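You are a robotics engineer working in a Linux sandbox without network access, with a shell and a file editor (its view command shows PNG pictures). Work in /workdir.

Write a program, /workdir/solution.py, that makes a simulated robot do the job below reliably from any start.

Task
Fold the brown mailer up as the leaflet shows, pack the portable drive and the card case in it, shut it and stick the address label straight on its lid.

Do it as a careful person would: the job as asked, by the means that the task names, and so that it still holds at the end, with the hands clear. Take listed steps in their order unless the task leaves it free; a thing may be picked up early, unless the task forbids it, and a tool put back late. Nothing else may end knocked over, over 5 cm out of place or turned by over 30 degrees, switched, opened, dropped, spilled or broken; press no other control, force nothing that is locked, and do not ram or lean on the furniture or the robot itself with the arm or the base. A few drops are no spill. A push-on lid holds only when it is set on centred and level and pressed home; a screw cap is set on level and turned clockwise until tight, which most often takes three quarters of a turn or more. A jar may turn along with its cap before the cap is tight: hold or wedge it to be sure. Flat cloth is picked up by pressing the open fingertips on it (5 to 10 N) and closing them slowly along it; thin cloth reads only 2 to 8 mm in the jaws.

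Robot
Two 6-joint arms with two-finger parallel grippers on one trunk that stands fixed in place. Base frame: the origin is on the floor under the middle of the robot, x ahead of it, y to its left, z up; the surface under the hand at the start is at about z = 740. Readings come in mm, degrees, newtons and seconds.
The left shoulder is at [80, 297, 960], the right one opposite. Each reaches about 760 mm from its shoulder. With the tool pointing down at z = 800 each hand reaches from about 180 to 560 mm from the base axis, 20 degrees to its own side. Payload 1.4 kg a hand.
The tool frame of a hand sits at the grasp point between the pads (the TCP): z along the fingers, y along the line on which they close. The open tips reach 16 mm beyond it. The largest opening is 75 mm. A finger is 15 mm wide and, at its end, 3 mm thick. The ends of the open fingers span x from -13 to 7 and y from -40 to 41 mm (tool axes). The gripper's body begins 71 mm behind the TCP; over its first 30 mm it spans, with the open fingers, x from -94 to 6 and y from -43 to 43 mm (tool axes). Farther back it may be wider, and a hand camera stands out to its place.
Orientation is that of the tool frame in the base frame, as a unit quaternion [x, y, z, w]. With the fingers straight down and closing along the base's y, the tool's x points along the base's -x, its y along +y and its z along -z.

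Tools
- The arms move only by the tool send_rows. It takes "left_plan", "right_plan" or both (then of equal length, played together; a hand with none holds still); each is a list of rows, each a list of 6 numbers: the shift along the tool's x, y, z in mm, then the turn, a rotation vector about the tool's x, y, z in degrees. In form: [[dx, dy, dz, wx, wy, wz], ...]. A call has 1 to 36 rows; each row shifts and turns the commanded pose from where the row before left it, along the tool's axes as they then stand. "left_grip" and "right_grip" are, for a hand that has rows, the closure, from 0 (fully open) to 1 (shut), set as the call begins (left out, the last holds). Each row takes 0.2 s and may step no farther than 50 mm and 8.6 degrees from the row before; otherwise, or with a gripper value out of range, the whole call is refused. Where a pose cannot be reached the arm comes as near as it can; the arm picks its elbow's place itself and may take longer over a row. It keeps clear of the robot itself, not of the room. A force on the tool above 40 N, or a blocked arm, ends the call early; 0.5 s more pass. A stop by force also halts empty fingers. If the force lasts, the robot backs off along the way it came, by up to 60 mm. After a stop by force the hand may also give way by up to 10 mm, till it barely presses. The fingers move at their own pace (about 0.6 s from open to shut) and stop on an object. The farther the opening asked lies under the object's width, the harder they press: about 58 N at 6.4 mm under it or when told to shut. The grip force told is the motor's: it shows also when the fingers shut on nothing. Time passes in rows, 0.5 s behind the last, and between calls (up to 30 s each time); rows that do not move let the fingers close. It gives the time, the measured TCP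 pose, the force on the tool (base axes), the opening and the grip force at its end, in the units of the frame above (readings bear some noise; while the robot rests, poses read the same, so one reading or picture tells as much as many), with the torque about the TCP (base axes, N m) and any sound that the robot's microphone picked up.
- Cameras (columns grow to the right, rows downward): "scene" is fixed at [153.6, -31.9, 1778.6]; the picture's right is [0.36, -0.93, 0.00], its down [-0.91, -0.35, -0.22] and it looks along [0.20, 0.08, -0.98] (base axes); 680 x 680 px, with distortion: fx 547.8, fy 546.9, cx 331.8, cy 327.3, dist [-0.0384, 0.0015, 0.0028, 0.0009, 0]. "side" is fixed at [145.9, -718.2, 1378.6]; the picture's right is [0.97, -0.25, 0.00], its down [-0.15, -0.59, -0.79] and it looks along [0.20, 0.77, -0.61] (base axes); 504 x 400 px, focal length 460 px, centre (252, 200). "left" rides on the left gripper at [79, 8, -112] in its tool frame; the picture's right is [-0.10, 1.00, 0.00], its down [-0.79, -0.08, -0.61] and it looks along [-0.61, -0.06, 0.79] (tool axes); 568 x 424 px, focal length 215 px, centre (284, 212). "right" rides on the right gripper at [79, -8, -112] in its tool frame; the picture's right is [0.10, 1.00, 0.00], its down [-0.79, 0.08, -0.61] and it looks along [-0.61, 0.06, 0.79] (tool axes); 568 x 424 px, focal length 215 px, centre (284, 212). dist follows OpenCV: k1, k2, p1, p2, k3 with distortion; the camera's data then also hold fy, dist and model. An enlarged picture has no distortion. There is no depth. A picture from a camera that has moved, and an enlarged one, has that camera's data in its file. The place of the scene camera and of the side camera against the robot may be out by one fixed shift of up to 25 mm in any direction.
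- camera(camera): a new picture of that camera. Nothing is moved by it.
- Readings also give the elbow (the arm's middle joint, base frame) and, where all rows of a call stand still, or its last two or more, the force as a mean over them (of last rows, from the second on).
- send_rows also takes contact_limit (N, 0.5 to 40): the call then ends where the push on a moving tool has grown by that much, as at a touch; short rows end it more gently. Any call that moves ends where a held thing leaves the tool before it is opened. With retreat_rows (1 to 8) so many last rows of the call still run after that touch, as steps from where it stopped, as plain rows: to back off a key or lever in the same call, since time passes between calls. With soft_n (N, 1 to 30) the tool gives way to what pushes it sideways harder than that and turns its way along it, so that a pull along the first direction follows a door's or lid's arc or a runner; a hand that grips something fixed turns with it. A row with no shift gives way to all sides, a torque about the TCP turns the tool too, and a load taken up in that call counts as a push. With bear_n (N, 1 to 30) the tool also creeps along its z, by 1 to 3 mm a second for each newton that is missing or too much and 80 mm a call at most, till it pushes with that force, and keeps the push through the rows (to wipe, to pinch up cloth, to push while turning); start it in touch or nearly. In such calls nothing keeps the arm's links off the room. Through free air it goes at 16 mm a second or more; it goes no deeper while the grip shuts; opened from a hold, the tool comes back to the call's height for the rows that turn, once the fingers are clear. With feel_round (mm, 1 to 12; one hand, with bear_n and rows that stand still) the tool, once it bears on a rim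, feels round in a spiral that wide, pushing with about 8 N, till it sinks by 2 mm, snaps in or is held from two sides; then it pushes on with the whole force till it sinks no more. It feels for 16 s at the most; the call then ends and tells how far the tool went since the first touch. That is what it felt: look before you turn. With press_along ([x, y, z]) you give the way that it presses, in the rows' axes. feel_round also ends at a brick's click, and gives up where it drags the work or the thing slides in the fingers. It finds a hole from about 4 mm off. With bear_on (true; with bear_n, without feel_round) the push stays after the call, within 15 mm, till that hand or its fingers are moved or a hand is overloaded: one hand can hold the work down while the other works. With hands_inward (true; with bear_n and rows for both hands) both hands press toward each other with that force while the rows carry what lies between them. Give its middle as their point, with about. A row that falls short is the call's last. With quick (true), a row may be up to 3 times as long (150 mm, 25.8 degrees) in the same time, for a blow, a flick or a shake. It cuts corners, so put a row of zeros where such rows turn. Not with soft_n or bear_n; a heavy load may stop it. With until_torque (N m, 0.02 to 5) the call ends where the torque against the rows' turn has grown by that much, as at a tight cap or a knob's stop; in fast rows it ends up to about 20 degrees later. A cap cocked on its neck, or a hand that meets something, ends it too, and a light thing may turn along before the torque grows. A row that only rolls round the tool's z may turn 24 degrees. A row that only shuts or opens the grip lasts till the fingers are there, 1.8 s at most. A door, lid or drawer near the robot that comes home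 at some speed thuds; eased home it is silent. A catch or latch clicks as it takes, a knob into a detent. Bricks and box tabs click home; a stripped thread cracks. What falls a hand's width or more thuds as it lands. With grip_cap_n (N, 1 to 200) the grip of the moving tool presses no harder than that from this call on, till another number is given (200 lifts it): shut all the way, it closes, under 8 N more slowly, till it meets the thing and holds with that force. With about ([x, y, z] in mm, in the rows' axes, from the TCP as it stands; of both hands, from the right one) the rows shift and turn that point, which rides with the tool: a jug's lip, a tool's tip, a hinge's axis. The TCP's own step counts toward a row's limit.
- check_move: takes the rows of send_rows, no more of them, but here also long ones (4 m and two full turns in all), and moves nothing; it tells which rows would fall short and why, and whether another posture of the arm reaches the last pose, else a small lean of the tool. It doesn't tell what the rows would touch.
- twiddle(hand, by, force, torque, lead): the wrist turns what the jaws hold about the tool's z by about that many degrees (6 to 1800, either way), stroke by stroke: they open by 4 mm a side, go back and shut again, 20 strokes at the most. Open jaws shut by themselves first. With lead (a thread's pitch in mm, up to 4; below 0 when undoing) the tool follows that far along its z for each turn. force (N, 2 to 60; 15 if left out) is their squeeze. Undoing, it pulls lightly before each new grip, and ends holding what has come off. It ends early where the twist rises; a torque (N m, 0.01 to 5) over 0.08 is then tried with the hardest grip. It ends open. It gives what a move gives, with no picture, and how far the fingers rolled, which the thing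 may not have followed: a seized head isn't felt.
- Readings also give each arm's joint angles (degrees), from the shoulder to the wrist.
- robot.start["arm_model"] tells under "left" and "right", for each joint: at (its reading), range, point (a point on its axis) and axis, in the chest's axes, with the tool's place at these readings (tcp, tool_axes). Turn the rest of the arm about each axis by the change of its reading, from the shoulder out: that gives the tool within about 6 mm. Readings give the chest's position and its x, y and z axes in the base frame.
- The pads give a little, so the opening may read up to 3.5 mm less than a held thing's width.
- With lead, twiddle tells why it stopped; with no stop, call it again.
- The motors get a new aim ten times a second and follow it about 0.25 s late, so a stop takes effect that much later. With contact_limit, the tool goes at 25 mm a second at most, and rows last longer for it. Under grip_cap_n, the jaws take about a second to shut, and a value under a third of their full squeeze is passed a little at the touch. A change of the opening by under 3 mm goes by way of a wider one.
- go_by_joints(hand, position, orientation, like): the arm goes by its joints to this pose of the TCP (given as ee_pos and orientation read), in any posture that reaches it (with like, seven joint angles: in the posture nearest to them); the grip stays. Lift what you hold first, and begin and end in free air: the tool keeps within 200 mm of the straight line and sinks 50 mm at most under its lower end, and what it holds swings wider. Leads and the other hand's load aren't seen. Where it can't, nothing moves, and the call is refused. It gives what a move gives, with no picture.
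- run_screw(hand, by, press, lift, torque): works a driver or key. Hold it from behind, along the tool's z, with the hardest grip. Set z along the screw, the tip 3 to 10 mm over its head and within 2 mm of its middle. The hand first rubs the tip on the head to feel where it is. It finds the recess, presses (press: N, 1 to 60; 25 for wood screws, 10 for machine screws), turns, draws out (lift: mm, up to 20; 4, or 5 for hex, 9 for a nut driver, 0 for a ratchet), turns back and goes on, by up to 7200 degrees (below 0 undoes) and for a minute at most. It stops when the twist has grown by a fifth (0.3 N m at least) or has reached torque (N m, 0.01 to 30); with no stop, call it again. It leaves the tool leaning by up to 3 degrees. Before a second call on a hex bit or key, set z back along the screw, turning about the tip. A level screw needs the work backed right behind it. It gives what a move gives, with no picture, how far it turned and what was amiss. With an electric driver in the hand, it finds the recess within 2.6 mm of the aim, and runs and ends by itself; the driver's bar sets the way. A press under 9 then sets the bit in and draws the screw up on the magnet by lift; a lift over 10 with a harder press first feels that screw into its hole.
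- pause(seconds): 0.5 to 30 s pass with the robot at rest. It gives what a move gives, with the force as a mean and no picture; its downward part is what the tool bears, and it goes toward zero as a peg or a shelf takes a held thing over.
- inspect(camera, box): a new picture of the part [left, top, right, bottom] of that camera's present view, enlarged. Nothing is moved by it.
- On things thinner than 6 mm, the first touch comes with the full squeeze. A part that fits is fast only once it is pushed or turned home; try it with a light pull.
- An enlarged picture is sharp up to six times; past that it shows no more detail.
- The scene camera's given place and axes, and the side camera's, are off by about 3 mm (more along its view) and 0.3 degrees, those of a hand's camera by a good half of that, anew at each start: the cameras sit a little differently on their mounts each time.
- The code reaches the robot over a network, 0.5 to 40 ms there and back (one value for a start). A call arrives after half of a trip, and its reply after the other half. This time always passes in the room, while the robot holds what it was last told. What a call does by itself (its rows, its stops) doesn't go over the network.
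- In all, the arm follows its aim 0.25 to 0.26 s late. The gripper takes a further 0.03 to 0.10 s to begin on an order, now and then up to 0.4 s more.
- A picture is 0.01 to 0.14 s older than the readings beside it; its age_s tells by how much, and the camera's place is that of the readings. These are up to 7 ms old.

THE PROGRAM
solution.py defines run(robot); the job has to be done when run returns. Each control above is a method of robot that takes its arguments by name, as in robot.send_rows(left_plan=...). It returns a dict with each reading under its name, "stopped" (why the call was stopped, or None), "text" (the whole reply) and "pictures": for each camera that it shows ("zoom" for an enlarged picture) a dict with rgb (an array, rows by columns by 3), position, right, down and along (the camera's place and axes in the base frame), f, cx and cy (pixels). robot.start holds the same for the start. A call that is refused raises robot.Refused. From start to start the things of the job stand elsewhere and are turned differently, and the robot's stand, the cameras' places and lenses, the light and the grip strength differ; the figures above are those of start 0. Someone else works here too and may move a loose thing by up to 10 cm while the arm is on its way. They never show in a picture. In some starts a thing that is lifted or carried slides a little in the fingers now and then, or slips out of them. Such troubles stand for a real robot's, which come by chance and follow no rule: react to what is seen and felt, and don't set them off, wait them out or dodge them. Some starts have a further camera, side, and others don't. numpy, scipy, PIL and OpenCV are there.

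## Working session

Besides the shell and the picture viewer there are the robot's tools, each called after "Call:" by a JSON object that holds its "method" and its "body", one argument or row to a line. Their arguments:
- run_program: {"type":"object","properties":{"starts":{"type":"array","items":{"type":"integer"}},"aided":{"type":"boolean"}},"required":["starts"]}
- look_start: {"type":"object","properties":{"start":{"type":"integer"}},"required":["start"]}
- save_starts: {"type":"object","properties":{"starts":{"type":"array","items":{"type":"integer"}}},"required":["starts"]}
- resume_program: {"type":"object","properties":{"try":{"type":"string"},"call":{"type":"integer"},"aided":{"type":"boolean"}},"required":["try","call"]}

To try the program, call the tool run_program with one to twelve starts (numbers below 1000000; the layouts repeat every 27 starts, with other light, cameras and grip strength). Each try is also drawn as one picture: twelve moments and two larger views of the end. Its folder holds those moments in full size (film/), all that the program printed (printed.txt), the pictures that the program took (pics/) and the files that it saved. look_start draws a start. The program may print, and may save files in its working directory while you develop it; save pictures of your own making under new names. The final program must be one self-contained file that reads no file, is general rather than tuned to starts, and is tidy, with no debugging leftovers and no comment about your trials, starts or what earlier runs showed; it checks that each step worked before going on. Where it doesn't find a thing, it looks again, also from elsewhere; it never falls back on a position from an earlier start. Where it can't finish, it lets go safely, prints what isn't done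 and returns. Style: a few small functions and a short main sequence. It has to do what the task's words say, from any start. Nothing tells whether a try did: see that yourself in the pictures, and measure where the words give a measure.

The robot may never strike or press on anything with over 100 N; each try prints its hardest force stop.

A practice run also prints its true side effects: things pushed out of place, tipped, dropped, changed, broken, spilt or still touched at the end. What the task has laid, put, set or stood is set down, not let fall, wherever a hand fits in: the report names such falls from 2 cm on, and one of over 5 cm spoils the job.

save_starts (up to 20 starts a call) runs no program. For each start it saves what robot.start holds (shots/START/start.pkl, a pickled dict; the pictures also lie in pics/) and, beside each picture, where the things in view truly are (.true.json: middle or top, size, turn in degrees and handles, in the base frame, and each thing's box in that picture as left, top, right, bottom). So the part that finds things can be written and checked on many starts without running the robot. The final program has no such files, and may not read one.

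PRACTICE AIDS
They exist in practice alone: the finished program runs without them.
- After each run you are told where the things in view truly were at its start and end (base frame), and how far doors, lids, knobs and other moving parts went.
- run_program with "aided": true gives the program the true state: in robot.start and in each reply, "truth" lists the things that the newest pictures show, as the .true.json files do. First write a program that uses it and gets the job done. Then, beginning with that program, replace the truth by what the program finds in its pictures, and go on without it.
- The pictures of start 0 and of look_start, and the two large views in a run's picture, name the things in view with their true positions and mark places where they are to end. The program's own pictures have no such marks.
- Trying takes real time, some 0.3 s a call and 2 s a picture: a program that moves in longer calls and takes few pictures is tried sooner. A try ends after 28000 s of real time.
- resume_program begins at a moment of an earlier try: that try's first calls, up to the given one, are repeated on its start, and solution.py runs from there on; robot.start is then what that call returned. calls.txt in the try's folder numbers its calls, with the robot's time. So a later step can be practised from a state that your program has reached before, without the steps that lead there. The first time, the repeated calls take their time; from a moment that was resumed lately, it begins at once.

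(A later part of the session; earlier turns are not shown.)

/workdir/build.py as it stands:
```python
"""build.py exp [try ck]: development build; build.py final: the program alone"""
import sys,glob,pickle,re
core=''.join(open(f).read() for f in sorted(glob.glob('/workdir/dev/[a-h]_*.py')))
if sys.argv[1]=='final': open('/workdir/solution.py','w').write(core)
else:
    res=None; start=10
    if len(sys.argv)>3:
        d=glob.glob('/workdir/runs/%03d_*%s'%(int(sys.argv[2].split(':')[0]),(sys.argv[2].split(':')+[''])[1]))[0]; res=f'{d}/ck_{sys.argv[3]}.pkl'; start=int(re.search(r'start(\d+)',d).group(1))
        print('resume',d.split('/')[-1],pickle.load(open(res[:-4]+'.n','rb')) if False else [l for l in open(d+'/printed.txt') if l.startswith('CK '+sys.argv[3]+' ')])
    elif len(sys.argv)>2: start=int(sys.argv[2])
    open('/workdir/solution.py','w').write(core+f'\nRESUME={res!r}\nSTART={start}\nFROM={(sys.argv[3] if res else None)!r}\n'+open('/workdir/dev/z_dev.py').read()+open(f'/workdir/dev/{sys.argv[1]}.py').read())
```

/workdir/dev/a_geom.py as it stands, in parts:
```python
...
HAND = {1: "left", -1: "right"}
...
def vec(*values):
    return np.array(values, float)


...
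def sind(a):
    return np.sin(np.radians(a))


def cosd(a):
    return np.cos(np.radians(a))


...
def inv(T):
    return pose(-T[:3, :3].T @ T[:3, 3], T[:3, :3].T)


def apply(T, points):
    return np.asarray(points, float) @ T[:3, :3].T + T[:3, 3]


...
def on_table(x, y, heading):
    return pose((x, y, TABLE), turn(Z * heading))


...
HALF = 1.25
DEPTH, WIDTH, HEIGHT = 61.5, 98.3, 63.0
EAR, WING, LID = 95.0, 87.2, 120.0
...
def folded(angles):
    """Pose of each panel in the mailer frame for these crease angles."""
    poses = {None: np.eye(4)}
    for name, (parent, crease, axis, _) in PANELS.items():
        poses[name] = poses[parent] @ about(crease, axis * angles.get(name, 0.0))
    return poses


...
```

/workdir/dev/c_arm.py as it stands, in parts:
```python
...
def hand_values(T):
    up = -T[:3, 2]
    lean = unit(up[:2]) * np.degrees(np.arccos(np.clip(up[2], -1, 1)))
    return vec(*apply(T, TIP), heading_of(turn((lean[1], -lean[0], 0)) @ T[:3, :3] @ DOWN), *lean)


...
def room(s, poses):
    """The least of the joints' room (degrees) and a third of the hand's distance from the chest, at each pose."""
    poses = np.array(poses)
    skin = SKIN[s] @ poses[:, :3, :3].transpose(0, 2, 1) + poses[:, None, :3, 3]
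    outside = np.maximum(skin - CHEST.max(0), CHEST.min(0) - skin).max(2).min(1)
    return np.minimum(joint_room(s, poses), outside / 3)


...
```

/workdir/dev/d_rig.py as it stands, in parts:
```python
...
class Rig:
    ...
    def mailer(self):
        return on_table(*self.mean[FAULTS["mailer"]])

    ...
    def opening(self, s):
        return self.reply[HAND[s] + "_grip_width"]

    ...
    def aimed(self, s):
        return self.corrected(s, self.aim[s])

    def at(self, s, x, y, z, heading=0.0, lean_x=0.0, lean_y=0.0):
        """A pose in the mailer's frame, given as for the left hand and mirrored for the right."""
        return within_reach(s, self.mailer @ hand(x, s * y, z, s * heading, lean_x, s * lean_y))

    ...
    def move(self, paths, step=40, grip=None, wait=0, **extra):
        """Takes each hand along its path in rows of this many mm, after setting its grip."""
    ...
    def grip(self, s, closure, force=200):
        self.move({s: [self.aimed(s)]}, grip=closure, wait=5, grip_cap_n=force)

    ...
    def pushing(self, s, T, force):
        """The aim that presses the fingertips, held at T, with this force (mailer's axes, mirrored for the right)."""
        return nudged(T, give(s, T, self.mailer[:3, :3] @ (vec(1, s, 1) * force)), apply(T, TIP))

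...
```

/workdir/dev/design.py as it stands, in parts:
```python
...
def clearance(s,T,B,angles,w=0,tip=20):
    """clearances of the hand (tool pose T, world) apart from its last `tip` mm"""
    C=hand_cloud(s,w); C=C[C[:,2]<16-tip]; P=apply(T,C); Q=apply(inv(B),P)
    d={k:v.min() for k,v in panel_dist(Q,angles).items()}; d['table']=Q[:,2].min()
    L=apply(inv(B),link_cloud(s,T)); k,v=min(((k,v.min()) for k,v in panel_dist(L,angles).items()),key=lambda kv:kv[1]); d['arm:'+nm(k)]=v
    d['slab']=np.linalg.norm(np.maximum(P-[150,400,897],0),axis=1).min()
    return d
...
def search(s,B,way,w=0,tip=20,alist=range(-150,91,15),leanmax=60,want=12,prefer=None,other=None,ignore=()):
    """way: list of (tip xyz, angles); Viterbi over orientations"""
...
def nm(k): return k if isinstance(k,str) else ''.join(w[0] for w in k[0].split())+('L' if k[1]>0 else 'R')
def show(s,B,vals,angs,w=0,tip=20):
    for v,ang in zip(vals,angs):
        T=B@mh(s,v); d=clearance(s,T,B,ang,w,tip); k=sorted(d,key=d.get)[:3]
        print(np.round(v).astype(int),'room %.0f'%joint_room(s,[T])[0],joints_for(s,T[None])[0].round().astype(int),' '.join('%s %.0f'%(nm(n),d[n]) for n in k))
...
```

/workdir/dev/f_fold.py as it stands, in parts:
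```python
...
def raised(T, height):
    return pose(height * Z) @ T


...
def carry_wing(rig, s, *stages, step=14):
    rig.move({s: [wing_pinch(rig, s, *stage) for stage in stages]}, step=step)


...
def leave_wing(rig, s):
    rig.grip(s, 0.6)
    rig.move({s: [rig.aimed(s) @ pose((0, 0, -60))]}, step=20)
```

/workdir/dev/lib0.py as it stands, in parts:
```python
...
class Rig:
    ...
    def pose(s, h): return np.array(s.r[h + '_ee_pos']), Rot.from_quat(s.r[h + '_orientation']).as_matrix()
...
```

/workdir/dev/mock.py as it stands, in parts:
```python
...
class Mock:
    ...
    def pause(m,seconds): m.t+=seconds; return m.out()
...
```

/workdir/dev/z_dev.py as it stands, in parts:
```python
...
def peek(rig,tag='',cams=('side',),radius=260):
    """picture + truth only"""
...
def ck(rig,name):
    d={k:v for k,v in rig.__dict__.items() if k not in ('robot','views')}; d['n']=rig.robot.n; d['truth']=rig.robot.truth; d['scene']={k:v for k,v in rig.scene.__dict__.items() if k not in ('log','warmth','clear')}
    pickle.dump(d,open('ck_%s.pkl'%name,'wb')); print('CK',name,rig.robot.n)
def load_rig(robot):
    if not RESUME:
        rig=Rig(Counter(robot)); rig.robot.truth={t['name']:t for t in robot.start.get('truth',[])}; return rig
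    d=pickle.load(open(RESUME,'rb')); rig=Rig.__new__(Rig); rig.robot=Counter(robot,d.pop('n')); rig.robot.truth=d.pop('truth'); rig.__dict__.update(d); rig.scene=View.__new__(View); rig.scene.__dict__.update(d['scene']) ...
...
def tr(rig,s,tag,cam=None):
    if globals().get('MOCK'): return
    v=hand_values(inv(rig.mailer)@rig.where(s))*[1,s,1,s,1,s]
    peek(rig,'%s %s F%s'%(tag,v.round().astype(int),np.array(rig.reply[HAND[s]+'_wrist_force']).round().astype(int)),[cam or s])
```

```bash
cd /workdir; grep -E "(front|back)(=[0-9-]*/| wall[^0-9]{0,6})1[4-7][0-9]" runs/*/printed.txt | cut -c1-230 | head -30; echo; cut -c1-200 runs/037*/printed.txt | tail -14; tail -25 runs/037*/solution.py | cut -c1-200
```

```text
runs/037_start10/printed.txt:187 165 [-23  62  34   0  -2  27] F[ 4  4 10]  box [409.6 -45.6  -4.5] true 409 -46 741 -5 t0 back=139/142 lid=22/49 beL=-4/-11 wL=33/19 beR=-4/-11
runs/037_start10/printed.txt:189 172 [-26  62  28   0  -2  27] F[ 3 10 23]  box [409.6 -45.6  -4.5] true 409 -46 741 -5 t0 back=142/146 lid=49/48 beL=-11/-18 wL=19/11 beR=-11/-18
runs/037_start10/printed.txt:190 down  box [409.6 -45.6  -4.5] true 409 -46 741 -5 t0 back=146/146 lid=48/48 beL=-18/-18 wL=11/11 beR=-18/-18
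runs/044_start10/printed.txt:136 170 [-37 -75  18 -88  13  33] F[-5  4 21]  box [404.4 -58.4  -3.4] true 408 -58 741 -4 t0 front=139/142 back=73/73 lid=6/6 feL=-4/-11 wL=4/? feR=-4/-11
runs/044_start10/printed.txt:138 178 [-43 -75  13 -88  15  34] F[-4  1 23]  box [404.4 -58.4  -3.4] true 408 -58 741 -4 t0 front=142/143 back=73/73 lid=6/6 feL=-11/-14 wL=4/? feR=-11/-14

172 pin r at [ -1.2 189.3   1.7 -89.6   0.1  34.4] lag [ -8.   13.6 -11.8   0.4   1.2  -5.1] F [ 1.1  0.9 18.7] w 74.8
175 50 [150  67 101  -5  -9  47] F[-3  2 -1]  box [409.6 -45.6  -4.5] true 410 -46 743 -5 t1 back=49/62 wL=33/35
177 70 [106  66 113  -2   0  45] F[-2  1 -1]  box [409.6 -45.6  -4.5] true 410 -46 745 -5 t2 back=62/74 wL=35/34
179 90 [ 66  65 109   0   9  42] F[ 6 -2 -1]  box [409.6 -45.6  -4.5] true 410 -46 742 -5 t0 back=74/91 wL=34/33
181 110 [ 32  64 101  -1   9  41] F[1 0 2]  box [409.6 -45.6  -4.5] true 410 -46 742 -5 t0 back=91/106 lid=3/3 wL=33/33
183 130 [ 0 63 78  0 10 36] F[4 0 1]  box [409.6 -45.6  -4.5] true 409 -46 742 -5 t0 back=106/129 lid=3/3 wL=33/33
185 150 [-17  63  55   0   4  32] F[4 2 4]  box [409.6 -45.6  -4.5] true 409 -46 742 -5 t0 back=129/139 lid=3/22 beL=0/-4 wL=33/33 beR=0/-4
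187 165 [-23  62  34   0  -2  27] F[ 4  4 10]  box [409.6 -45.6  -4.5] true 409 -46 741 -5 t0 back=139/142 lid=22/49 beL=-4/-11 wL=33/19 beR=-4/-11
189 172 [-26  62  28   0  -2  27] F[ 3 10 23]  box [409.6 -45.6  -4.5] true 409 -46 741 -5 t0 back=142/146 lid=49/48 beL=-11/-18 wL=19/11 beR=-11/-18
190 down  box [409.6 -45.6  -4.5] true 409 -46 741 -5 t0 back=146/146 lid=48/48 beL=-18/-18 wL=11/11 beR=-18/-18
192 back [123 181  97  -3  -3  45] F[-3  0  0]  box [409.6 -45.6  -4.5] true 409 -46 742 -5 t0 back=146/? lid=48/? beL=-18/-6 wL=11/25 beR=-18/-6
196 look[1, -1, 'scene'] q0.45 box [409.6 -45.6  -4.5] true 410 -45 742 -5 t0 back=146/? lid=48/? beL=-6/-6 wL=25/25 beR=-6/-6
CK back2 196
197 up  box [409.6 -45.6  -4.5] true 410 -45 742 -5 t0 back=146/? lid=48/? beL=-6/-6 wL=25/25 beR=-6/-6
        for v in ((-20,120,120,-90,0,25),(70,70,100,0,-25,0),(-10,10,90,-45,0,0),(30,60,90,50,0,10)):
            go(rig,s,v); rig.look([s],moved=0)
        go(rig,s,READY)
    print(rig.mean[:19],rig.mean[19:38],rig.mean[38:44],sep='\n')
def closeup(rig,s,tag,box):
    R=rig.robot; im=R.inspect(camera=HAND[s],box=box)['pictures']['zoom']['rgb'][...,::-1].astype(np.float32)
    cv2.imwrite('r%03d_%s.jpg'%(R.n,tag),np.clip(im*110/im.mean(),0,255).astype(np.uint8)); rig.angles.update(report(rig,tag))
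def tr(rig,s,tag,cam=None):
    if globals().get('MOCK'): return
    v=hand_values(inv(rig.mailer)@rig.where(s))*[1,s,1,s,1,s]
    peek(rig,'%s %s F%s'%(tag,v.round().astype(int),np.array(rig.reply[HAND[s]+'_wrist_force']).round().astype(int)),[cam or s])
def run(robot):
    rig=load_rig(robot); s=1
    rig.move({-s:[raised(rig.where(-s),70)]}); rig.look([s,-s,'scene'])
    def P(t,r,v,lx,ly,f=0): return rig.at(s,DEPTH+r*cosd(t),v,r*sind(t)+4*(t<1),0,lx,ly)
    go(rig,-s,(0,185,70,-90,0,35),(0,185,25,-90,0,35),grip=0)
    pin=rig.touch(-s,rig.at(-s,0,185,3,-90,0,35)); rig.move({-s:[rig.pushing(-s,pin,-PRESS*Z)]},step=12); say(rig,-s,'pin')
    rig.move({s:[P(30,150,170,0,48),P(30,150,65,0,48)]})
    for w in ((50,133,65,0,48),(70,120,65,5,45),(90,110,65,10,42),(110,104,65,10,40),(130,100,65,10,35),(150,100,65,5,30),(165,100,65,0,25),(172,100,65,0,25)):
        rig.move({s:[P(*w)]},step=10); tr(rig,s,str(w[0]),'side')
    peek(rig,'down',['sidez'])
    rig.move({s:[P(*w) for w in ((150,100,68,5,30),(130,104,68,8,35),(110,108,68,8,40),(90,112,68,8,42),(62,115,70,3,45),(58,115,180,3,45))]},step=15); tr(rig,s,'back','side')
    rig.move({-s:[pin,raised(pin,70)]})
    rig.look([s,-s,'scene'],bent=['back','lid',('wing',s)]); ck(rig,'back2')
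    peek(rig,'up',['sidez'])
```

```bash
cd /workdir; for r in $(ls runs | sed -n 8,40p); do l=$(grep -hoE "(front|back)[ =][0-9/?.-]*" runs/$r/printed.txt | tr '\n' ' ' | tail -c 200); echo "$r $l"; done | cut -c1-240
```

```text
010_start10 
011_start10 
012_start10 
013_start14 
014_start10 front  front  front  front  
015_start10 front  front  front  front  front  front  front  front  front  front  front  front  front  
016_start10 back  
016_start15 back  
016_start4 back  
017_start10 
017_start15 
018_start10 
019_start10 
020_start10 front  front  
021_start10 
022_start10 back  
023_start10 back  
024_start10 back  
025_start10 
026_start10 
027_start10 front=0/9 front=9/0 
028_start10 back  
029_start10 front  front  front  front  front  front  front  front  
030_start10 back=1/5 back=5/0 
031_start10 back=0/3 back=3/11 back=11/29 back=29/57 back=57/90 back  
032_start10 back=-0/89 back=89/76 back=76/63 back=63/57 back=38/36 back=38/36 back=36/36 back=36/34 back=34/34 back=34/34 
033_start10 back=38/48 back=48/64 back=64/51 back=51/49 back=49/? back=49/? back=49/? back=49/? back=49/? back  back=49/? back=80/? back=80/? 
034_start10 back=-0/26 back=26/26 back=26/26 back=26/26 back=26/26 back=26/26 back=26/? back=26/? back=26/? back=26/? back=26/? back  back=26/? back=85/? back=85/? 
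035_start10 back=38/65 back=65/33 back=33/62 back=62/31 back=31/62 back=62/28 back=28/81 back=81/42 back=42/81 back=81/46 back=46/81 back=81/51 back=51/92 back=92/55 back=55/93 back=93/58 back=58/93 back=93/58 
036_start10 =38/69 back=69/36 back=36/69 back=69/36 back=36/91 back=91/40 back=40/92 back=92/41 back=41/91 back=91/43 back=43/92 back=92/44 back=44/102 back=102/47 back=47/102 back=102/49 back=49/102 back=102/50 
037_start10 back=49/50 back=49/62 back=62/74 back=74/91 back=91/106 back=106/129 back=129/139 back=139/142 back=142/146 back=146/146 back  back=146/? back=146/? back=146/? 
038_start10 back=-0/5 back=5/0 
039_start10 /5 front=5/12 back=2/5 front=12/30 back=5/8 front=30/49 back=8/8 front=49/22 back=8/2 front=20/21 front=20/21 back=-0/4 front=21/21 back=4/16 front=21/21 back=16/1 front=21/21 front=21/21 front=21/21 
```

```bash
cd /workdir; cat > dev/x8.py <<'E'
def side(s,outer,rolled,share=0.35): return folded({('outer',s):outer,('top',s):rolled*share,('inner',s):rolled*(1-share)})['inner',s]
def roll(rig,s):
    def finger(outer,th,w,ly,push=0):
        T=side(s,outer,th)
        p=apply(T,(0,s*216,HALF-2.5))*[1,s,1]
        return rig.pushing(s,rig.at(s,*p,0,-25,ly),T[:3,2]*[1,s,1]*push)@pose((0,s*(w/2+1.25),0))
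    T=finger(36,22,70,30)
    rig.move({s:[raised(pose(rig.mailer[:3,1]*25*s)@T,70),T]},grip=1-70/75,grip_cap_n=200)
    rig.move({s:[finger(*a) for a in ((46,30,70,30),(62,40,70,22),(76,52,70,15))]},step=10); tr(rig,s,'52')
    for a in ((83,66,70,15),(86,80,70,15),(86,95,67,12),(86,110,62,10),(87,125,55,8),(88,140,45,5),(89,155,33,3),(90,168,22,1),(90,180,12,0)):
        rig.move({s:[finger(*a)]},step=10,grip=1-a[2]/75,grip_cap_n=200); tr(rig,s,str(a[1]),s)
        if rig.reply[HAND[s]+'_wrist_force'][2]>15: return
    rig.grip(s,1); tr(rig,s,'squeezed w%.1f'%rig.opening(s)); ck(rig,'squeezed')
    rig.move({s:[raised(rig.aimed(s),-6)]},step=2); tr(rig,s,'down')
    rig.grip(s,0.6); rig.move({s:[rig.aimed(s)@pose((0,0,-90))]})
def run(robot):
    rig=load_rig(robot); s=1
    roll(rig,s)
    peek(rig,'end',['sidez',s])
E
python3 build.py x8 53 raised; python3 dev/mock.py
```

```text
resume 053_start10 ['CK raised 222\n']
CK squeezed 234
mock ok: 18 s, 15 calls
```

Call:
{"method": "resume_program", "body": {
  "try": "053_start10",
  "call": 222,
  "aided": true
}}

```text
start 10: the program ran to its end; ended at 265 s after 15 calls; force stops 0; side effects: rp box is still touched; rp box left inner is still touched; picture: runs/054_start10/film.png
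truly, at the start (base frame, mm): brown mailer middle [397.0, -44.0, 741.0], turned -90.0 degrees; portable drive middle [362.0, 283.0, 749.0], turned -15.0 degrees; brown mailer inside top [401.0, -44.0, 743.0], turned -90.0 degrees; card case middle [584.0, 210.0, 748.0], turned 147.0 degrees; address label middle [527.0, -394.0, 815.0], turned -88.0 degrees; brown mailer right front ear middle [304.0, -166.0, 741.0], turned to -0.0 degrees (shut 90.0, open 0.0); brown mailer front wall middle [304.0, -44.0, 741.0], turned to 0.0 degrees (shut 90.0, open 0.0); brown mailer right outer wall middle [396.0, -174.0, 741.0], turned to 0.0 degrees (shut 90.0, open 0.0); brown mailer right wall top middle [396.0, -209.0, 741.0], turned to 0.0 degrees (shut 90.0, open 0.0); brown mailer right inner wall middle [395.0, -243.0, 741.0], turned to 0.0 degrees (shut 90.0, open 0.0); brown mailer right back ear middle [488.0, -167.0, 741.0], turned to 0.0 degrees (shut 90.0, open 0.0); brown mailer back wall middle [490.0, -45.0, 741.0], turned to -0.0 degrees (shut 90.0, open 0.0); brown mailer left front ear middle [306.0, 79.0, 741.0], turned to -0.0 degrees (shut 90.0, open 0.0); brown mailer left outer wall middle [397.0, 86.0, 741.0], turned to 0.0 degrees (shut 90.0, open 0.0); brown mailer left wall top middle [397.0, 121.0, 741.0], turned to 0.0 degrees (shut 90.0, open 0.0); brown mailer right lid wing middle [581.0, -156.0, 741.0], turned to 0.0 degrees (shut 90.0, open 0.0)
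truly, at the end (base frame, mm): brown mailer middle [409.0, -58.0, 741.0], turned -94.0 degrees; portable drive middle [362.0, 283.0, 749.0], turned -15.0 degrees; brown mailer inside top [413.0, -59.0, 743.0], turned -94.0 degrees; card case middle [584.0, 210.0, 748.0], turned 147.0 degrees; address label middle [527.0, -394.0, 815.0], turned -88.0 degrees; brown mailer left wall top middle [414.0, 29.0, 807.0], turned to 20.4 degrees (shut 90.0, open 0.0); brown mailer left inner wall middle [412.0, -2.0, 800.0], turned to 79.3 degrees (shut 90.0, open 0.0); brown mailer left outer wall middle [415.0, 35.0, 773.0], turned to 97.9 degrees (shut 90.0, open 0.0); brown mailer left front ear middle [366.0, 23.0, 776.0], turned to 126.8 degrees (shut 90.0, open 0.0); brown mailer left back ear middle [464.0, 24.0, 780.0], turned to 109.0 degrees (shut 90.0, open 0.0); brown mailer right outer wall middle [400.0, -188.0, 742.0], turned to 0.4 degrees (shut 90.0, open 0.0); brown mailer front wall middle [339.0, -54.0, 772.0], turned to 75.5 degrees (shut 90.0, open 0.0); brown mailer right front ear middle [331.0, -176.0, 771.0], turned to -1.0 degrees (shut 90.0, open 0.0); brown mailer back wall middle [483.0, -63.0, 770.0], turned to 65.8 degrees (shut 90.0, open 0.0); brown mailer right back ear middle [475.0, -185.0, 769.0], turned to -0.6 degrees (shut 90.0, open 0.0); brown mailer right wall top middle [398.0, -223.0, 742.0], turned to -0.1 degrees (shut 90.0, open 0.0)
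truly, parts that move: brown mailer right front ear turns from 90 (shut) to 0 (open) degrees: -0 at the start, -1.1 to -0 on the way, -1 at the end; brown mailer front wall turns from 90 (shut) to 0 (open) degrees: 0 at the start, 0 to 79.5 on the way, 75.5 at the end; brown mailer right outer wall turns from 90 (shut) to 0 (open) degrees: 0 at the start, 0 to 0.4 on the way, 0.4 at the end; brown mailer right wall top turns from 90 (shut) to 0 (open) degrees: 0 at the start, -0.1 to 0 on the way, -0.1 at the end; brown mailer right inner wall turns from 90 (shut) to 0 (open) degrees: 0 at the start, 0 to 0.2 on the way, 0.2 at the end; brown mailer right back ear turns from 90 (shut) to 0 (open) degrees: 0 at the start, -0.6 to 0 on the way, -0.6 at the end; brown mailer back wall turns from 90 (shut) to 0 (open) degrees: -0 at the start, -0 to 65.8 on the way, 65.8 at the end; brown mailer left front ear turns from 90 (shut) to 0 (open) degrees: -0 at the start, -0 to 127.8 on the way, 126.8 at the end
225 52 [  2 121  99   0 -25  15] F[-3  2  0]  true 409 -58 741 -4 t0 beL=90/88 oL=40/87 tL=10/4 iL=12/25
227 66 [  1 100  87   0 -25  15] F[-1  3  1]  true 409 -58 741 -4 t0 feL=89/105 beL=88/98 oL=87/93 tL=4/11 iL=25/38
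229 80 [  1  91  75   0 -25  14] F[-2  3  3]  true 409 -58 741 -4 t0 feL=105/114 beL=98/102 tL=11/20 iL=38/47
231 95 [  2  86  65   0 -25  12] F[-3  3  4]  true 409 -58 741 -4 t0 feL=114/117 beL=102/106 tL=20/35 iL=47/52
233 110 [  2  81  57   0 -25  11] F[-1  1  7]  true 409 -58 741 -4 t0 feL=117/128 beL=106/108 oL=95/97 tL=35/25 iL=52/73
235 125 [  4  73  52   0 -26  11] F[-4  6 18]  true 409 -58 741 -4 t0 tL=25/20 iL=73/79
237 end  true 409 -58 741 -4 t0
```

```bash
cd /workdir; cat > dev/x8.py <<'E'
ROLL=((170,88,30,62),(120,112,30,62),(80,110,30,62),(58,93,30,62),(55,83,31,58),(64,81,33,45),(63,70,22,42),(65,59,14,38),(70,48,8,32),(78,38,3,23),(86,30,0,14))
def roll(rig,s):
    def finger(y,z,lean,w): return rig.at(s,0,y,z,0,-25,lean)@pose((0,s*w/2,0))
    T=finger(195,80,30,62)
    rig.move({s:[raised(pose(rig.mailer[:3,1]*15*s)@T,70),T]},grip=1-62/75,grip_cap_n=200)
    rig.move({s:[finger(*a) for a in ROLL[:4]]},step=10); tr(rig,s,'4')
    for a in ROLL[4:]:
        rig.move({s:[finger(*a)]},step=5,grip=1-a[3]/75,grip_cap_n=200); tr(rig,s,str(a[:2]),s)
        if rig.reply[HAND[s]+'_wrist_force'][2]>18: return
    rig.grip(s,1); tr(rig,s,'squeezed w%.1f'%rig.opening(s)); ck(rig,'squeezed')
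    rig.move({s:[raised(rig.aimed(s),-6)]},step=2); tr(rig,s,'down')
    rig.grip(s,0.6); rig.move({s:[rig.aimed(s)@pose((0,0,-90))]})
def run(robot):
    rig=load_rig(robot); s=1
    roll(rig,s)
    peek(rig,'end',['sidez',s])
E
python3 build.py x8 53 raised; python3 dev/mock.py
```

```text
resume 053_start10 ['CK raised 222\n']
CK squeezed 232
mock ok: 18 s, 13 calls
```

Call:
{"method": "resume_program", "body": {
  "try": "053_start10",
  "call": 222,
  "aided": true
}}

```text
start 10: the program ran to its end; ended at 266 s after 15 calls; force stops 0; side effects: rp box is still touched; rp box left side is still touched; rp box left inner is still touched; picture: runs/055_start10/film.png
truly, at the start (base frame, mm): brown mailer middle [397.0, -44.0, 741.0], turned -90.0 degrees; portable drive middle [362.0, 283.0, 749.0], turned -15.0 degrees; brown mailer inside top [401.0, -44.0, 743.0], turned -90.0 degrees; card case middle [584.0, 210.0, 748.0], turned 147.0 degrees; address label middle [527.0, -394.0, 815.0], turned -88.0 degrees; brown mailer right front ear middle [304.0, -166.0, 741.0], turned to -0.0 degrees (shut 90.0, open 0.0); brown mailer front wall middle [304.0, -44.0, 741.0], turned to 0.0 degrees (shut 90.0, open 0.0); brown mailer right outer wall middle [396.0, -174.0, 741.0], turned to 0.0 degrees (shut 90.0, open 0.0); brown mailer right wall top middle [396.0, -209.0, 741.0], turned to 0.0 degrees (shut 90.0, open 0.0); brown mailer right inner wall middle [395.0, -243.0, 741.0], turned to 0.0 degrees (shut 90.0, open 0.0); brown mailer right back ear middle [488.0, -167.0, 741.0], turned to 0.0 degrees (shut 90.0, open 0.0); brown mailer back wall middle [490.0, -45.0, 741.0], turned to -0.0 degrees (shut 90.0, open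 0.0); brown mailer left front ear middle [306.0, 79.0, 741.0], turned to -0.0 degrees (shut 90.0, open 0.0); brown mailer left outer wall middle [397.0, 86.0, 741.0], turned to 0.0 degrees (shut 90.0, open 0.0); brown mailer left wall top middle [397.0, 121.0, 741.0], turned to 0.0 degrees (shut 90.0, open 0.0); brown mailer right lid wing middle [581.0, -156.0, 741.0], turned to 0.0 degrees (shut 90.0, open 0.0)
truly, at the end (base frame, mm): brown mailer middle [409.0, -58.0, 741.0], turned -94.0 degrees; portable drive middle [362.0, 283.0, 749.0], turned -15.0 degrees; brown mailer inside top [413.0, -59.0, 743.0], turned -94.0 degrees; card case middle [584.0, 210.0, 748.0], turned 147.0 degrees; address label middle [527.0, -394.0, 815.0], turned -88.0 degrees; brown mailer left wall top middle [415.0, 33.0, 808.0], turned to 14.1 degrees (shut 90.0, open 0.0); brown mailer left inner wall middle [413.0, 3.0, 800.0], turned to 91.7 degrees (shut 90.0, open 0.0); brown mailer left outer wall middle [415.0, 37.0, 773.0], turned to 95.1 degrees (shut 90.0, open 0.0); brown mailer left front ear middle [370.0, 28.0, 777.0], turned to 114.4 degrees (shut 90.0, open 0.0); brown mailer left back ear middle [464.0, 28.0, 780.0], turned to 101.6 degrees (shut 90.0, open 0.0); brown mailer right outer wall middle [400.0, -188.0, 742.0], turned to 0.4 degrees (shut 90.0, open 0.0); brown mailer front wall middle [340.0, -54.0, 772.0], turned to 76.9 degrees (shut 90.0, open 0.0); brown mailer right front ear middle [332.0, -176.0, 771.0], turned to -1.0 degrees (shut 90.0, open 0.0); brown mailer back wall middle [483.0, -63.0, 770.0], turned to 65.4 degrees (shut 90.0, open 0.0); brown mailer right back ear middle [475.0, -185.0, 769.0], turned to -0.6 degrees (shut 90.0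, open 0.0); brown mailer left lid wing middle [515.0, 44.0, 859.0], turned to 21.3 degrees (shut 90.0, open 0.0)
truly, parts that move: brown mailer right front ear turns from 90 (shut) to 0 (open) degrees: -0 at the start, -1 to -0 on the way, -1 at the end; brown mailer front wall turns from 90 (shut) to 0 (open) degrees: 0 at the start, 0 to 78.3 on the way, 76.9 at the end; brown mailer right outer wall turns from 90 (shut) to 0 (open) degrees: 0 at the start, 0 to 0.4 on the way, 0.4 at the end; brown mailer right wall top turns from 90 (shut) to 0 (open) degrees: 0 at the start, -0.1 to 0 on the way, -0.1 at the end; brown mailer right inner wall turns from 90 (shut) to 0 (open) degrees: 0 at the start, 0 to 0 on the way, 0 at the end; brown mailer right back ear turns from 90 (shut) to 0 (open) degrees: 0 at the start, -0.6 to 0 on the way, -0.6 at the end; brown mailer back wall turns from 90 (shut) to 0 (open) degrees: -0 at the start, -0 to 65.4 on the way, 65.4 at the end; brown mailer left front ear turns from 90 (shut) to 0 (open) degrees: -0 at the start, -0 to 117.1 on the way, 114.4 at the end
225 4 [  2  87  78   0 -25  30] F[-2  2  2]  true 409 -58 741 -4 t0 feL=90/109 beL=90/100 oL=40/94 tL=10/14 iL=12/42
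227 (55, 83) [  2  79  69   0 -25  31] F[1 1 3]  true 409 -58 741 -4 t0 feL=109/117 beL=100/103 tL=14/20 iL=42/50
229 (64, 81) [  3  79  72   0 -25  34] F[ 1 -1  2]  true 409 -58 741 -4 t0 feL=117/104 beL=103/99 oL=95/93 iL=50/52
231 (63, 70) [  2  78  64   0 -25  23] F[-2  2  3]  true 409 -58 741 -4 t0 feL=104/107 beL=99/101 tL=18/22 iL=52/65
233 (65, 59) [  2  78  59   0 -25  16] F[-3  3  6]  true 409 -58 741 -4 t0 feL=107/111 tL=22/20 iL=65/82
235 (70, 48) [  1  79  57   0 -25  10] F[-6  7 24]  true 409 -58 741 -4 t0 feL=111/114 tL=20/14 iL=82/92
237 end  true 409 -58 741 -4 t0
```

```bash
cd /workdir; python3 - <<'E'
s=open('dev/x8.py').read()
s=s.replace("ROLL=((170,88,30,62),(120,112,30,62),(80,110,30,62),(58,93,30,62),(55,83,31,58),(64,81,33,45),(63,70,22,42),(65,59,14,38),(70,48,8,32),(78,38,3,23),(86,30,0,14))",
"ROLL=((170,88,30,62),(120,112,30,62),(80,110,30,62),(60,92,30,62),(69,80,31,46,3),(67,70,22,42,4),(68,62,16,39,5),(71,54,11,35,6),(74,46,7,30,6),(80,38,3,23,6),(87,30,0,14,6))")
s=s.replace("def finger(y,z,lean,w): return rig.at(s,0,y,z,0,-25,lean)@pose((0,s*w/2,0))","def finger(y,z,lean,w,f=0): return rig.pushing(s,rig.at(s,0,y,z,0,-25,lean)@pose((0,s*w/2,0)),(0,f/5,-f))")
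s=s.replace("[2]>18","[2]>22")
open('dev/x8.py','w').write(s)
E
python3 build.py x8 53 raised; python3 dev/mock.py
```

```text
resume 053_start10 ['CK raised 222\n']
CK squeezed 232
mock ok: 18 s, 13 calls
```

Call:
{"method": "resume_program", "body": {
  "try": "053_start10",
  "call": 222,
  "aided": true
}}

```text
start 10: the program ran to its end; ended at 266 s after 15 calls; force stops 0; side effects: rp box is still touched; rp box left side is still touched; rp box left inner is still touched; picture: runs/056_start10/film.png
truly, at the start (base frame, mm): brown mailer middle [397.0, -44.0, 741.0], turned -90.0 degrees; portable drive middle [362.0, 283.0, 749.0], turned -15.0 degrees; brown mailer inside top [401.0, -44.0, 743.0], turned -90.0 degrees; card case middle [584.0, 210.0, 748.0], turned 147.0 degrees; address label middle [527.0, -394.0, 815.0], turned -88.0 degrees; brown mailer right front ear middle [304.0, -166.0, 741.0], turned to -0.0 degrees (shut 90.0, open 0.0); brown mailer front wall middle [304.0, -44.0, 741.0], turned to 0.0 degrees (shut 90.0, open 0.0); brown mailer right outer wall middle [396.0, -174.0, 741.0], turned to 0.0 degrees (shut 90.0, open 0.0); brown mailer right wall top middle [396.0, -209.0, 741.0], turned to 0.0 degrees (shut 90.0, open 0.0); brown mailer right inner wall middle [395.0, -243.0, 741.0], turned to 0.0 degrees (shut 90.0, open 0.0); brown mailer right back ear middle [488.0, -167.0, 741.0], turned to 0.0 degrees (shut 90.0, open 0.0); brown mailer back wall middle [490.0, -45.0, 741.0], turned to -0.0 degrees (shut 90.0, open 0.0); brown mailer left front ear middle [306.0, 79.0, 741.0], turned to -0.0 degrees (shut 90.0, open 0.0); brown mailer left outer wall middle [397.0, 86.0, 741.0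], turned to 0.0 degrees (shut 90.0, open 0.0); brown mailer left wall top middle [397.0, 121.0, 741.0], turned to 0.0 degrees (shut 90.0, open 0.0); brown mailer right lid wing middle [581.0, -156.0, 741.0], turned to 0.0 degrees (shut 90.0, open 0.0)
truly, at the end (base frame, mm): brown mailer middle [409.0, -58.0, 741.0], turned -94.0 degrees; portable drive middle [362.0, 283.0, 749.0], turned -15.0 degrees; brown mailer inside top [413.0, -59.0, 743.0], turned -94.0 degrees; card case middle [584.0, 210.0, 748.0], turned 147.0 degrees; address label middle [527.0, -394.0, 815.0], turned -88.0 degrees; brown mailer left wall top middle [414.0, 33.0, 808.0], turned to 2.0 degrees (shut 90.0, open 0.0); brown mailer left inner wall middle [413.0, 3.0, 801.0], turned to 101.0 degrees (shut 90.0, open 0.0); brown mailer left outer wall middle [415.0, 36.0, 773.0], turned to 96.0 degrees (shut 90.0, open 0.0); brown mailer left front ear middle [369.0, 26.0, 776.0], turned to 119.7 degrees (shut 90.0, open 0.0); brown mailer left back ear middle [463.0, 26.0, 780.0], turned to 104.4 degrees (shut 90.0, open 0.0); brown mailer right outer wall middle [400.0, -188.0, 742.0], turned to 0.4 degrees (shut 90.0, open 0.0); brown mailer front wall middle [340.0, -54.0, 772.0], turned to 76.6 degrees (shut 90.0, open 0.0); brown mailer right front ear middle [332.0, -176.0, 771.0], turned to -1.0 degrees (shut 90.0, open 0.0); brown mailer back wall middle [483.0, -63.0, 771.0], turned to 66.6 degrees (shut 90.0, open 0.0); brown mailer right back ear middle [474.0, -185.0, 769.0], turned to -0.6 degrees (shut 90.0, open 0.0); brown mailer left lid wing middle [512.0, 44.0, 860.0], turned to 21.3 degrees (shut 90.0, open 0.0)
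truly, parts that move: brown mailer right front ear turns from 90 (shut) to 0 (open) degrees: -0 at the start, -1 to -0 on the way, -1 at the end; brown mailer front wall turns from 90 (shut) to 0 (open) degrees: 0 at the start, 0 to 78.3 on the way, 76.6 at the end; brown mailer right outer wall turns from 90 (shut) to 0 (open) degrees: 0 at the start, 0 to 0.4 on the way, 0.4 at the end; brown mailer right wall top turns from 90 (shut) to 0 (open) degrees: 0 at the start, -0.1 to 0 on the way, -0.1 at the end; brown mailer right inner wall turns from 90 (shut) to 0 (open) degrees: 0 at the start, 0 to 0 on the way, 0 at the end; brown mailer right back ear turns from 90 (shut) to 0 (open) degrees: 0 at the start, -0.6 to 0 on the way, -0.6 at the end; brown mailer back wall turns from 90 (shut) to 0 (open) degrees: -0 at the start, -0 to 66.6 on the way, 66.6 at the end; brown mailer left front ear turns from 90 (shut) to 0 (open) degrees: -0 at the start, -0 to 119.7 on the way, 119.7 at the end
225 4 [  2  87  78   0 -25  30] F[-2  2  2]  true 409 -58 741 -4 t0 feL=90/107 beL=90/99 oL=40/94 tL=10/14 iL=12/42
227 (69, 80) [  3  86  70   0 -26  32] F[ 1 -1  4]  true 409 -58 741 -4 t0 feL=107/90 beL=99/91 oL=94/90 iL=42/62
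229 (67, 70) [  1  87  61   0 -25  22] F[0 0 3]  true 409 -58 741 -4 t0 beL=91/88 oL=90/87 iL=62/88
231 (68, 62) [  1  83  59   0 -25  17] F[-1  1  7]  true 409 -58 741 -4 t0 feL=89/95 beL=88/98 oL=87/91 tL=13/9 iL=88/93
233 (71, 54) [  1  79  56  -1 -25  14] F[-4  3 15]  true 409 -58 741 -4 t0 feL=95/119 beL=98/104 oL=91/96 tL=9/4 iL=93/99
235 (74, 46) [ -1  78  54  -1 -25  11] F[-6  6 27]  true 409 -58 741 -4 t0 tL=4/2 iL=99/101
237 end  true 409 -58 741 -4 t0
```

```bash
cd /workdir; cat > dev/x9.py <<'E'
def run(robot):
    rig=load_rig(robot); s=1
    tr(rig,s,'over','side')
    rig.reply=rig.robot.pause(seconds=30); tr(rig,s,'held','side')
    carry_wing(rig,s,(0,150,-30,-40),(0,135,-22,-38),(0,120,-15,-38),(0,105,-10,-38),(0,98,-5,-38),step=20); tr(rig,s,'back','side')
    leave_wing(rig,s); tr(rig,s,'left','side')
    rig.reply=rig.robot.pause(seconds=30); tr(rig,s,'later','side')
    print({k:round(v['now'],1) for k,v in rig.robot.truth.items() if 'now' in v})
E
python3 build.py x9 42 over; python3 dev/mock.py
```

```text
resume 042_start10 ['CK over 98\n']
{'brown mailer right front ear': 0.7, 'brown mailer front wall': 24.7, 'brown mailer right outer wall': 0.0, 'brown mailer right wall top': -0.4, 'brown mailer right inner wall': 0.5, 'brown mailer right back ear': -7.8, 'brown mailer back wall': 49.1, 'brown mailer left front ear': 0.0, 'brown mailer left outer wall': 0.0, 'brown mailer left wall top': 0.0, 'brown mailer right lid wing': 0.2, 'brown mailer left inner wall': -0.0, 'brown mailer left back ear': -7.7, 'brown mailer left lid wing': -25.8, 'brown mailer lid': 6.7, 'brown mailer tuck flap': 0.1}
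mock ok: 66 s, 3 calls
```

Call:
{"method": "resume_program", "body": {
  "try": "042_start10",
  "call": 98,
  "aided": true
}}

```text
start 10: the program ran to its end; ended at 192 s after 10 calls; force stops 0; side effects: rp box right inner is still touched; picture: runs/057_start10/film.png
truly, at the start (base frame, mm): brown mailer middle [397.0, -44.0, 741.0], turned -90.0 degrees; portable drive middle [362.0, 283.0, 749.0], turned -15.0 degrees; brown mailer inside top [401.0, -44.0, 743.0], turned -90.0 degrees; card case middle [584.0, 210.0, 748.0], turned 147.0 degrees; address label middle [527.0, -394.0, 815.0], turned -88.0 degrees; brown mailer right front ear middle [304.0, -166.0, 741.0], turned to -0.0 degrees (shut 90.0, open 0.0); brown mailer front wall middle [304.0, -44.0, 741.0], turned to 0.0 degrees (shut 90.0, open 0.0); brown mailer right outer wall middle [396.0, -174.0, 741.0], turned to 0.0 degrees (shut 90.0, open 0.0); brown mailer right wall top middle [396.0, -209.0, 741.0], turned to 0.0 degrees (shut 90.0, open 0.0); brown mailer right inner wall middle [395.0, -243.0, 741.0], turned to 0.0 degrees (shut 90.0, open 0.0); brown mailer right back ear middle [488.0, -167.0, 741.0], turned to 0.0 degrees (shut 90.0, open 0.0); brown mailer back wall middle [490.0, -45.0, 741.0], turned to -0.0 degrees (shut 90.0, open 0.0); brown mailer left front ear middle [306.0, 79.0, 741.0], turned to -0.0 degrees (shut 90.0, open 0.0); brown mailer left outer wall middle [397.0, 86.0, 741.0], turned to 0.0 degrees (shut 90.0, open 0.0); brown mailer left wall top middle [397.0, 121.0, 741.0], turned to 0.0 degrees (shut 90.0, open 0.0); brown mailer right lid wing middle [581.0, -156.0, 741.0], turned to 0.0 degrees (shut 90.0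, open 0.0)
truly, at the end (base frame, mm): brown mailer middle [406.0, -59.0, 742.0], turned -93.0 degrees; portable drive middle [362.0, 283.0, 749.0], turned -15.0 degrees; brown mailer inside top [410.0, -59.0, 743.0], turned -93.0 degrees; card case middle [584.0, 210.0, 748.0], turned 147.0 degrees; address label middle [527.0, -394.0, 815.0], turned -88.0 degrees; brown mailer right inner wall middle [394.0, -258.0, 741.0], turned to 0.5 degrees (shut 90.0, open 0.0); brown mailer right wall top middle [396.0, -224.0, 741.0], turned to -0.1 degrees (shut 90.0, open 0.0); brown mailer right outer wall middle [398.0, -189.0, 742.0], turned to -0.4 degrees (shut 90.0, open 0.0); brown mailer left lid wing middle [474.0, 48.0, 865.0], turned to 2.0 degrees (shut 90.0, open 0.0); brown mailer right back ear middle [466.0, -185.0, 772.0], turned to -7.6 degrees (shut 90.0, open 0.0); brown mailer right front ear middle [310.0, -176.0, 755.0], turned to 0.7 degrees (shut 90.0, open 0.0); brown mailer right lid wing middle [461.0, -173.0, 866.0], turned to 0.2 degrees (shut 90.0, open 0.0); brown mailer left back ear middle [480.0, 59.0, 771.0], turned to -7.6 degrees (shut 90.0, open 0.0); brown mailer left wall top middle [416.0, 106.0, 742.0], turned to -0.0 degrees (shut 90.0, open 0.0); brown mailer left inner wall middle [418.0, 140.0, 742.0], turned to -0.0 degrees (shut 90.0, open 0.0); brown mailer tuck flap middle [463.0, -62.0, 952.0], turned to 0.1 degrees (shut 90.0, open 0.0)
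truly, parts that move: brown mailer right front ear turns from 90 (shut) to 0 (open) degrees: -0 at the start, -0 to 0.7 on the way, 0.7 at the end; brown mailer front wall turns from 90 (shut) to 0 (open) degrees: 0 at the start, 0 to 56.1 on the way, 24.7 at the end; brown mailer right outer wall turns from 90 (shut) to 0 (open) degrees: 0 at the start, -3.1 to 1.3 on the way, -0.4 at the end; brown mailer right wall top turns from 90 (shut) to 0 (open) degrees: 0 at the start, -0.5 to 0.9 on the way, -0.1 at the end; brown mailer right inner wall turns from 90 (shut) to 0 (open) degrees: 0 at the start, 0 to 1.6 on the way, 0.5 at the end; brown mailer right back ear turns from 90 (shut) to 0 (open) degrees: 0 at the start, -18.8 to 0.2 on the way, -7.6 at the end; brown mailer back wall turns from 90 (shut) to 0 (open) degrees: -0 at the start, -0.1 to 98.8 on the way, 49 at the end; brown mailer left front ear turns from 90 (shut) to 0 (open) degrees: -0 at the start, -0 to -0 on the way, 0 at the end
99 over [ -32  107   71 -149  -34   48] F[1 8 8]  true 409 -59 741 -4 t0 
101 held [ -35  107   69 -149  -33   47] F[0 5 5]  true 409 -59 741 -4 t0 beL=-8/-19 beR=-8/-19
103 back [  53  107  125 -100   -3   51] F[ 1 -2 -2]  true 406 -59 743 -3 t1 lid=7/4 beL=-19/-8 wL=-26/-2 beR=-19/-8 oR=0/-3
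106 left [ 43 151 160 -99  -1  52] F[ 0  0 -2]  true 406 -59 742 -3 t0 oR=-3/-0
108 later [ 44 151 161 -99  -1  52] F[ 1  0 -1]  true 406 -59 742 -3 t0 
{'brown mailer right front ear': 0.7, 'brown mailer front wall': 24.7, 'brown mailer right outer wall': -0.4, 'brown mailer right wall top': -0.1, 'brown mailer right inner wall': 0.5, 'brown mailer right back ear': -7.6, 'brown mailer back wall': 49.1, 'brown mailer left front ear': 0.0, 'brown mailer left outer wall': 0.5, 'brown mailer left wall top': -0.0, 'brown mailer right lid wing': 0.2, 'brown mailer left inner wall': -0.0, 'brown mailer left back ear': -7.6, 'brown mailer left lid wing': 2.0, 'brown mailer lid': 4.3, 'brown mailer tuck flap': 0.1}
```

```bash
cd /workdir; cat > t.py <<'E'
exec(open('/workdir/dev/design.py').read())
for B in (on_table(400,-55,0),on_table(390,60,0)):
    s=1; A={'back':89,'lid':5,'front':88,('wing',1):5}
    print('front push')
    def finger(q,top):
        lean=np.clip(q-100,-25,top)
        tip=vec(-DEPTH-62*cosd(q),-75,62*sind(q)+HALF)+13*vec(cosd(max(lean+98,q)),0,-sind(max(lean+98,q)))-3.5*vec(sind(q),0,cosd(q))
        return (*tip,-90,lean,33)
    Q=(25,60,90,110,130,148)
    for top in (0,-10): show(s,B,[finger(q,top) for q in Q[2:]],[{**A,'front':q} for q in Q[2:]],tip=25)
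    print('front ear')
    for e in (0,28,82,120,155):
        ang={**A,('front ear',s):e,('back ear',s):90}
        T=B@folded(ang)['front ear',s]@pose((-DEPTH-46,s*(EAR+42),HALF),np.array([[0,0,1],[-s,0,0],[0,-s,0.]]))
        v=hand_values(inv(B)@T); d=clearance(s,T,B,ang,0,35); d.pop(('front ear',s)); k=sorted(d,key=d.get)[:3]; print(e,v.round(),room(s,[T]).round(),[(nm(n),round(d[n])) for n in k])
    print('back ear')
    way=[]
    for e in (-18,0,30,60,90,120,150):
        ang={**A,('back ear',s):e}; way.append((apply(folded(ang)['back ear',s],(DEPTH+16,EAR+44,HALF-4)),ang))
    search(s,B,way,tip=30,want=20,alist=range(-90,61,15),ignore=[('back ear',s)])
E
python3 t.py
```

```text
front push
[-65 -75  50 -90 -10  33] room 78 [-57  40  97  10   9  31] front 4 feR 26 feL 43
[-48 -75  48 -90   0  33] room 65 [-52  46  84  23  20  34] front 6 arm:flap 17 feR 27
[-33 -75  41 -90   0  33] room 64 [-50  49  81  24  20  35] arm:flap 1 front 10 feR 31
[-22 -75  30 -90   0  33] room 62 [-49  52  78  24  21  36] arm:flap -0 front 14 lid 25
[-65 -75  50 -90 -10  33] room 78 [-57  40  97  10   9  31] front 4 feR 26 feL 43
[-48 -75  48 -90 -10  33] room 76 [-55  42  94  11  10  32] front 8 feR 29 feL 45
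[-33 -75  41 -90 -10  33] room 74 [-53  44  91  12  11  33] front 13 feR 33 arm:flap 36
[-22 -75  30 -90 -10  33] room 71 [-52  47  89  12  12  34] front 17 arm:flap 22 feR 36
front ear
0 [-63. 137.  31.  90.  -2.  -0.] [-5.] [('arm:wL', 33), ('front', 36), ('oL', 64)]
28 [-43. 132.  32.  62.  -2.  -0.] [25.] [('arm:lid', 10), ('wL', 32), ('front', 35)]
82 [-21. 101.  33.   8.  -2.  -0.] [39.] [('wL', -1), ('lid', -1), ('arm:flap', 0)]
120 [-26.  74.  33. -30.  -2.  -0.] [36.] [('lid', -1), ('arm:flap', -1), ('flap', 1)]
155 [-45.  57.  32. -65.  -2.  -0.] [36.] [('arm:flap', -1), ('front', 5), ('lid', 19)]
back ear
[ 79 136  17  30 -30  40] room 56 [-13  44 119 -25  30 -54] beL 5 wL 20 oL 26
[ 66 139  17  30 -30  40] room 52 [-13  42 123 -27  30 -54] beL 3 tL 26 oL 26
[ 43 135  18  30 -30  40] room 46 [-14  40 129 -32  29 -56] beL 3 oL 27 tL 27
[ 26 120  18  30 -30  40] room 43 [-17  39 132 -35  27 -58] beL 8 oL 27 table 30
[ 18  99  18  30 -40  40] room 32 [-23  42 140 -56  18 -63] beL 15 feL 20 iL 22
[ 22  76  18   0 -50  20] room 41 [-41  36 134 -42 -15 -33] table 10 feL 11 beL 12
[ 36  59  18 -30 -50  10] room 57 [-48  40 118 -23 -28  -6] front 1 beL 10 lid 13
front push
[-65 -75  50 -90 -10  33] room 50 [-47  23 125   0  14  39] front 4 feR 26 feL 43
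[-48 -75  48 -90   0  33] room 63 [-42  30 112  15  24  43] arm:flap 3 front 6 feR 27
[-33 -75  41 -90   0  33] room 63 [-40  33 109  15  25  45] arm:flap -0 front 10 feR 31
[-22 -75  30 -90   0  33] room 63 [-39  36 107  15  25  46] arm:flap -0 front 14 lid 25
[-65 -75  50 -90 -10  33] room 50 [-47  23 125   0  14  39] front 4 feR 26 feL 43
[-48 -75  48 -90 -10  33] room 54 [-45  25 121   2  15  40] front 8 feR 29 arm:flap 41
[-33 -75  41 -90 -10  33] room 56 [-44  28 119   2  16  42] front 13 arm:flap 23 feR 33
[-22 -75  30 -90 -10  33] room 58 [-43  31 117   1  17  43] arm:flap 11 front 17 feR 36
front ear
0 [-63. 137.  31.  90.  -2.  -0.] [15.] [('arm:wL', 33), ('front', 36), ('oL', 64)]
28 [-43. 132.  32.  62.  -2.  -0.] [41.] [('arm:wL', 20), ('wL', 32), ('front', 35)]
82 [-21. 101.  33.   8.  -2.  -0.] [36.] [('wL', -1), ('lid', -1), ('arm:flap', 0)]
120 [-26.  74.  33. -30.  -2.  -0.] [39.] [('lid', -1), ('arm:flap', -1), ('flap', 1)]
155 [-45.  57.  32. -65.  -2.  -0.] [47.] [('arm:flap', -1), ('front', 5), ('lid', 19)]
back ear
[ 79 136  17  30 -30  40] room 47 [  5  42 121 -15  41 -37] beL 5 wL 20 oL 26
[ 66 139  17  30 -30  40] room 47 [  6  40 125 -17  41 -36] beL 3 tL 26 oL 26
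[ 43 135  18  30 -30  40] room 44 [  5  37 131 -20  41 -37] beL 3 oL 27 tL 27
[ 26 120  18  30 -30  40] room 39 [  3  36 136 -25  39 -39] beL 8 oL 27 table 30
[ 18  99  18  30 -40  40] room 28 [ -2  38 147 -53  35 -47] beL 15 feL 20 iL 22
[ 22  76  18   0 -50  20] room 23 [-23  30 152 -56  -1 -22] table 10 feL 11 beL 12
[ 36  59  18 -30 -50  10] room 34 [-35  30 141 -40 -18   4] front 1 beL 10 lid 13
```

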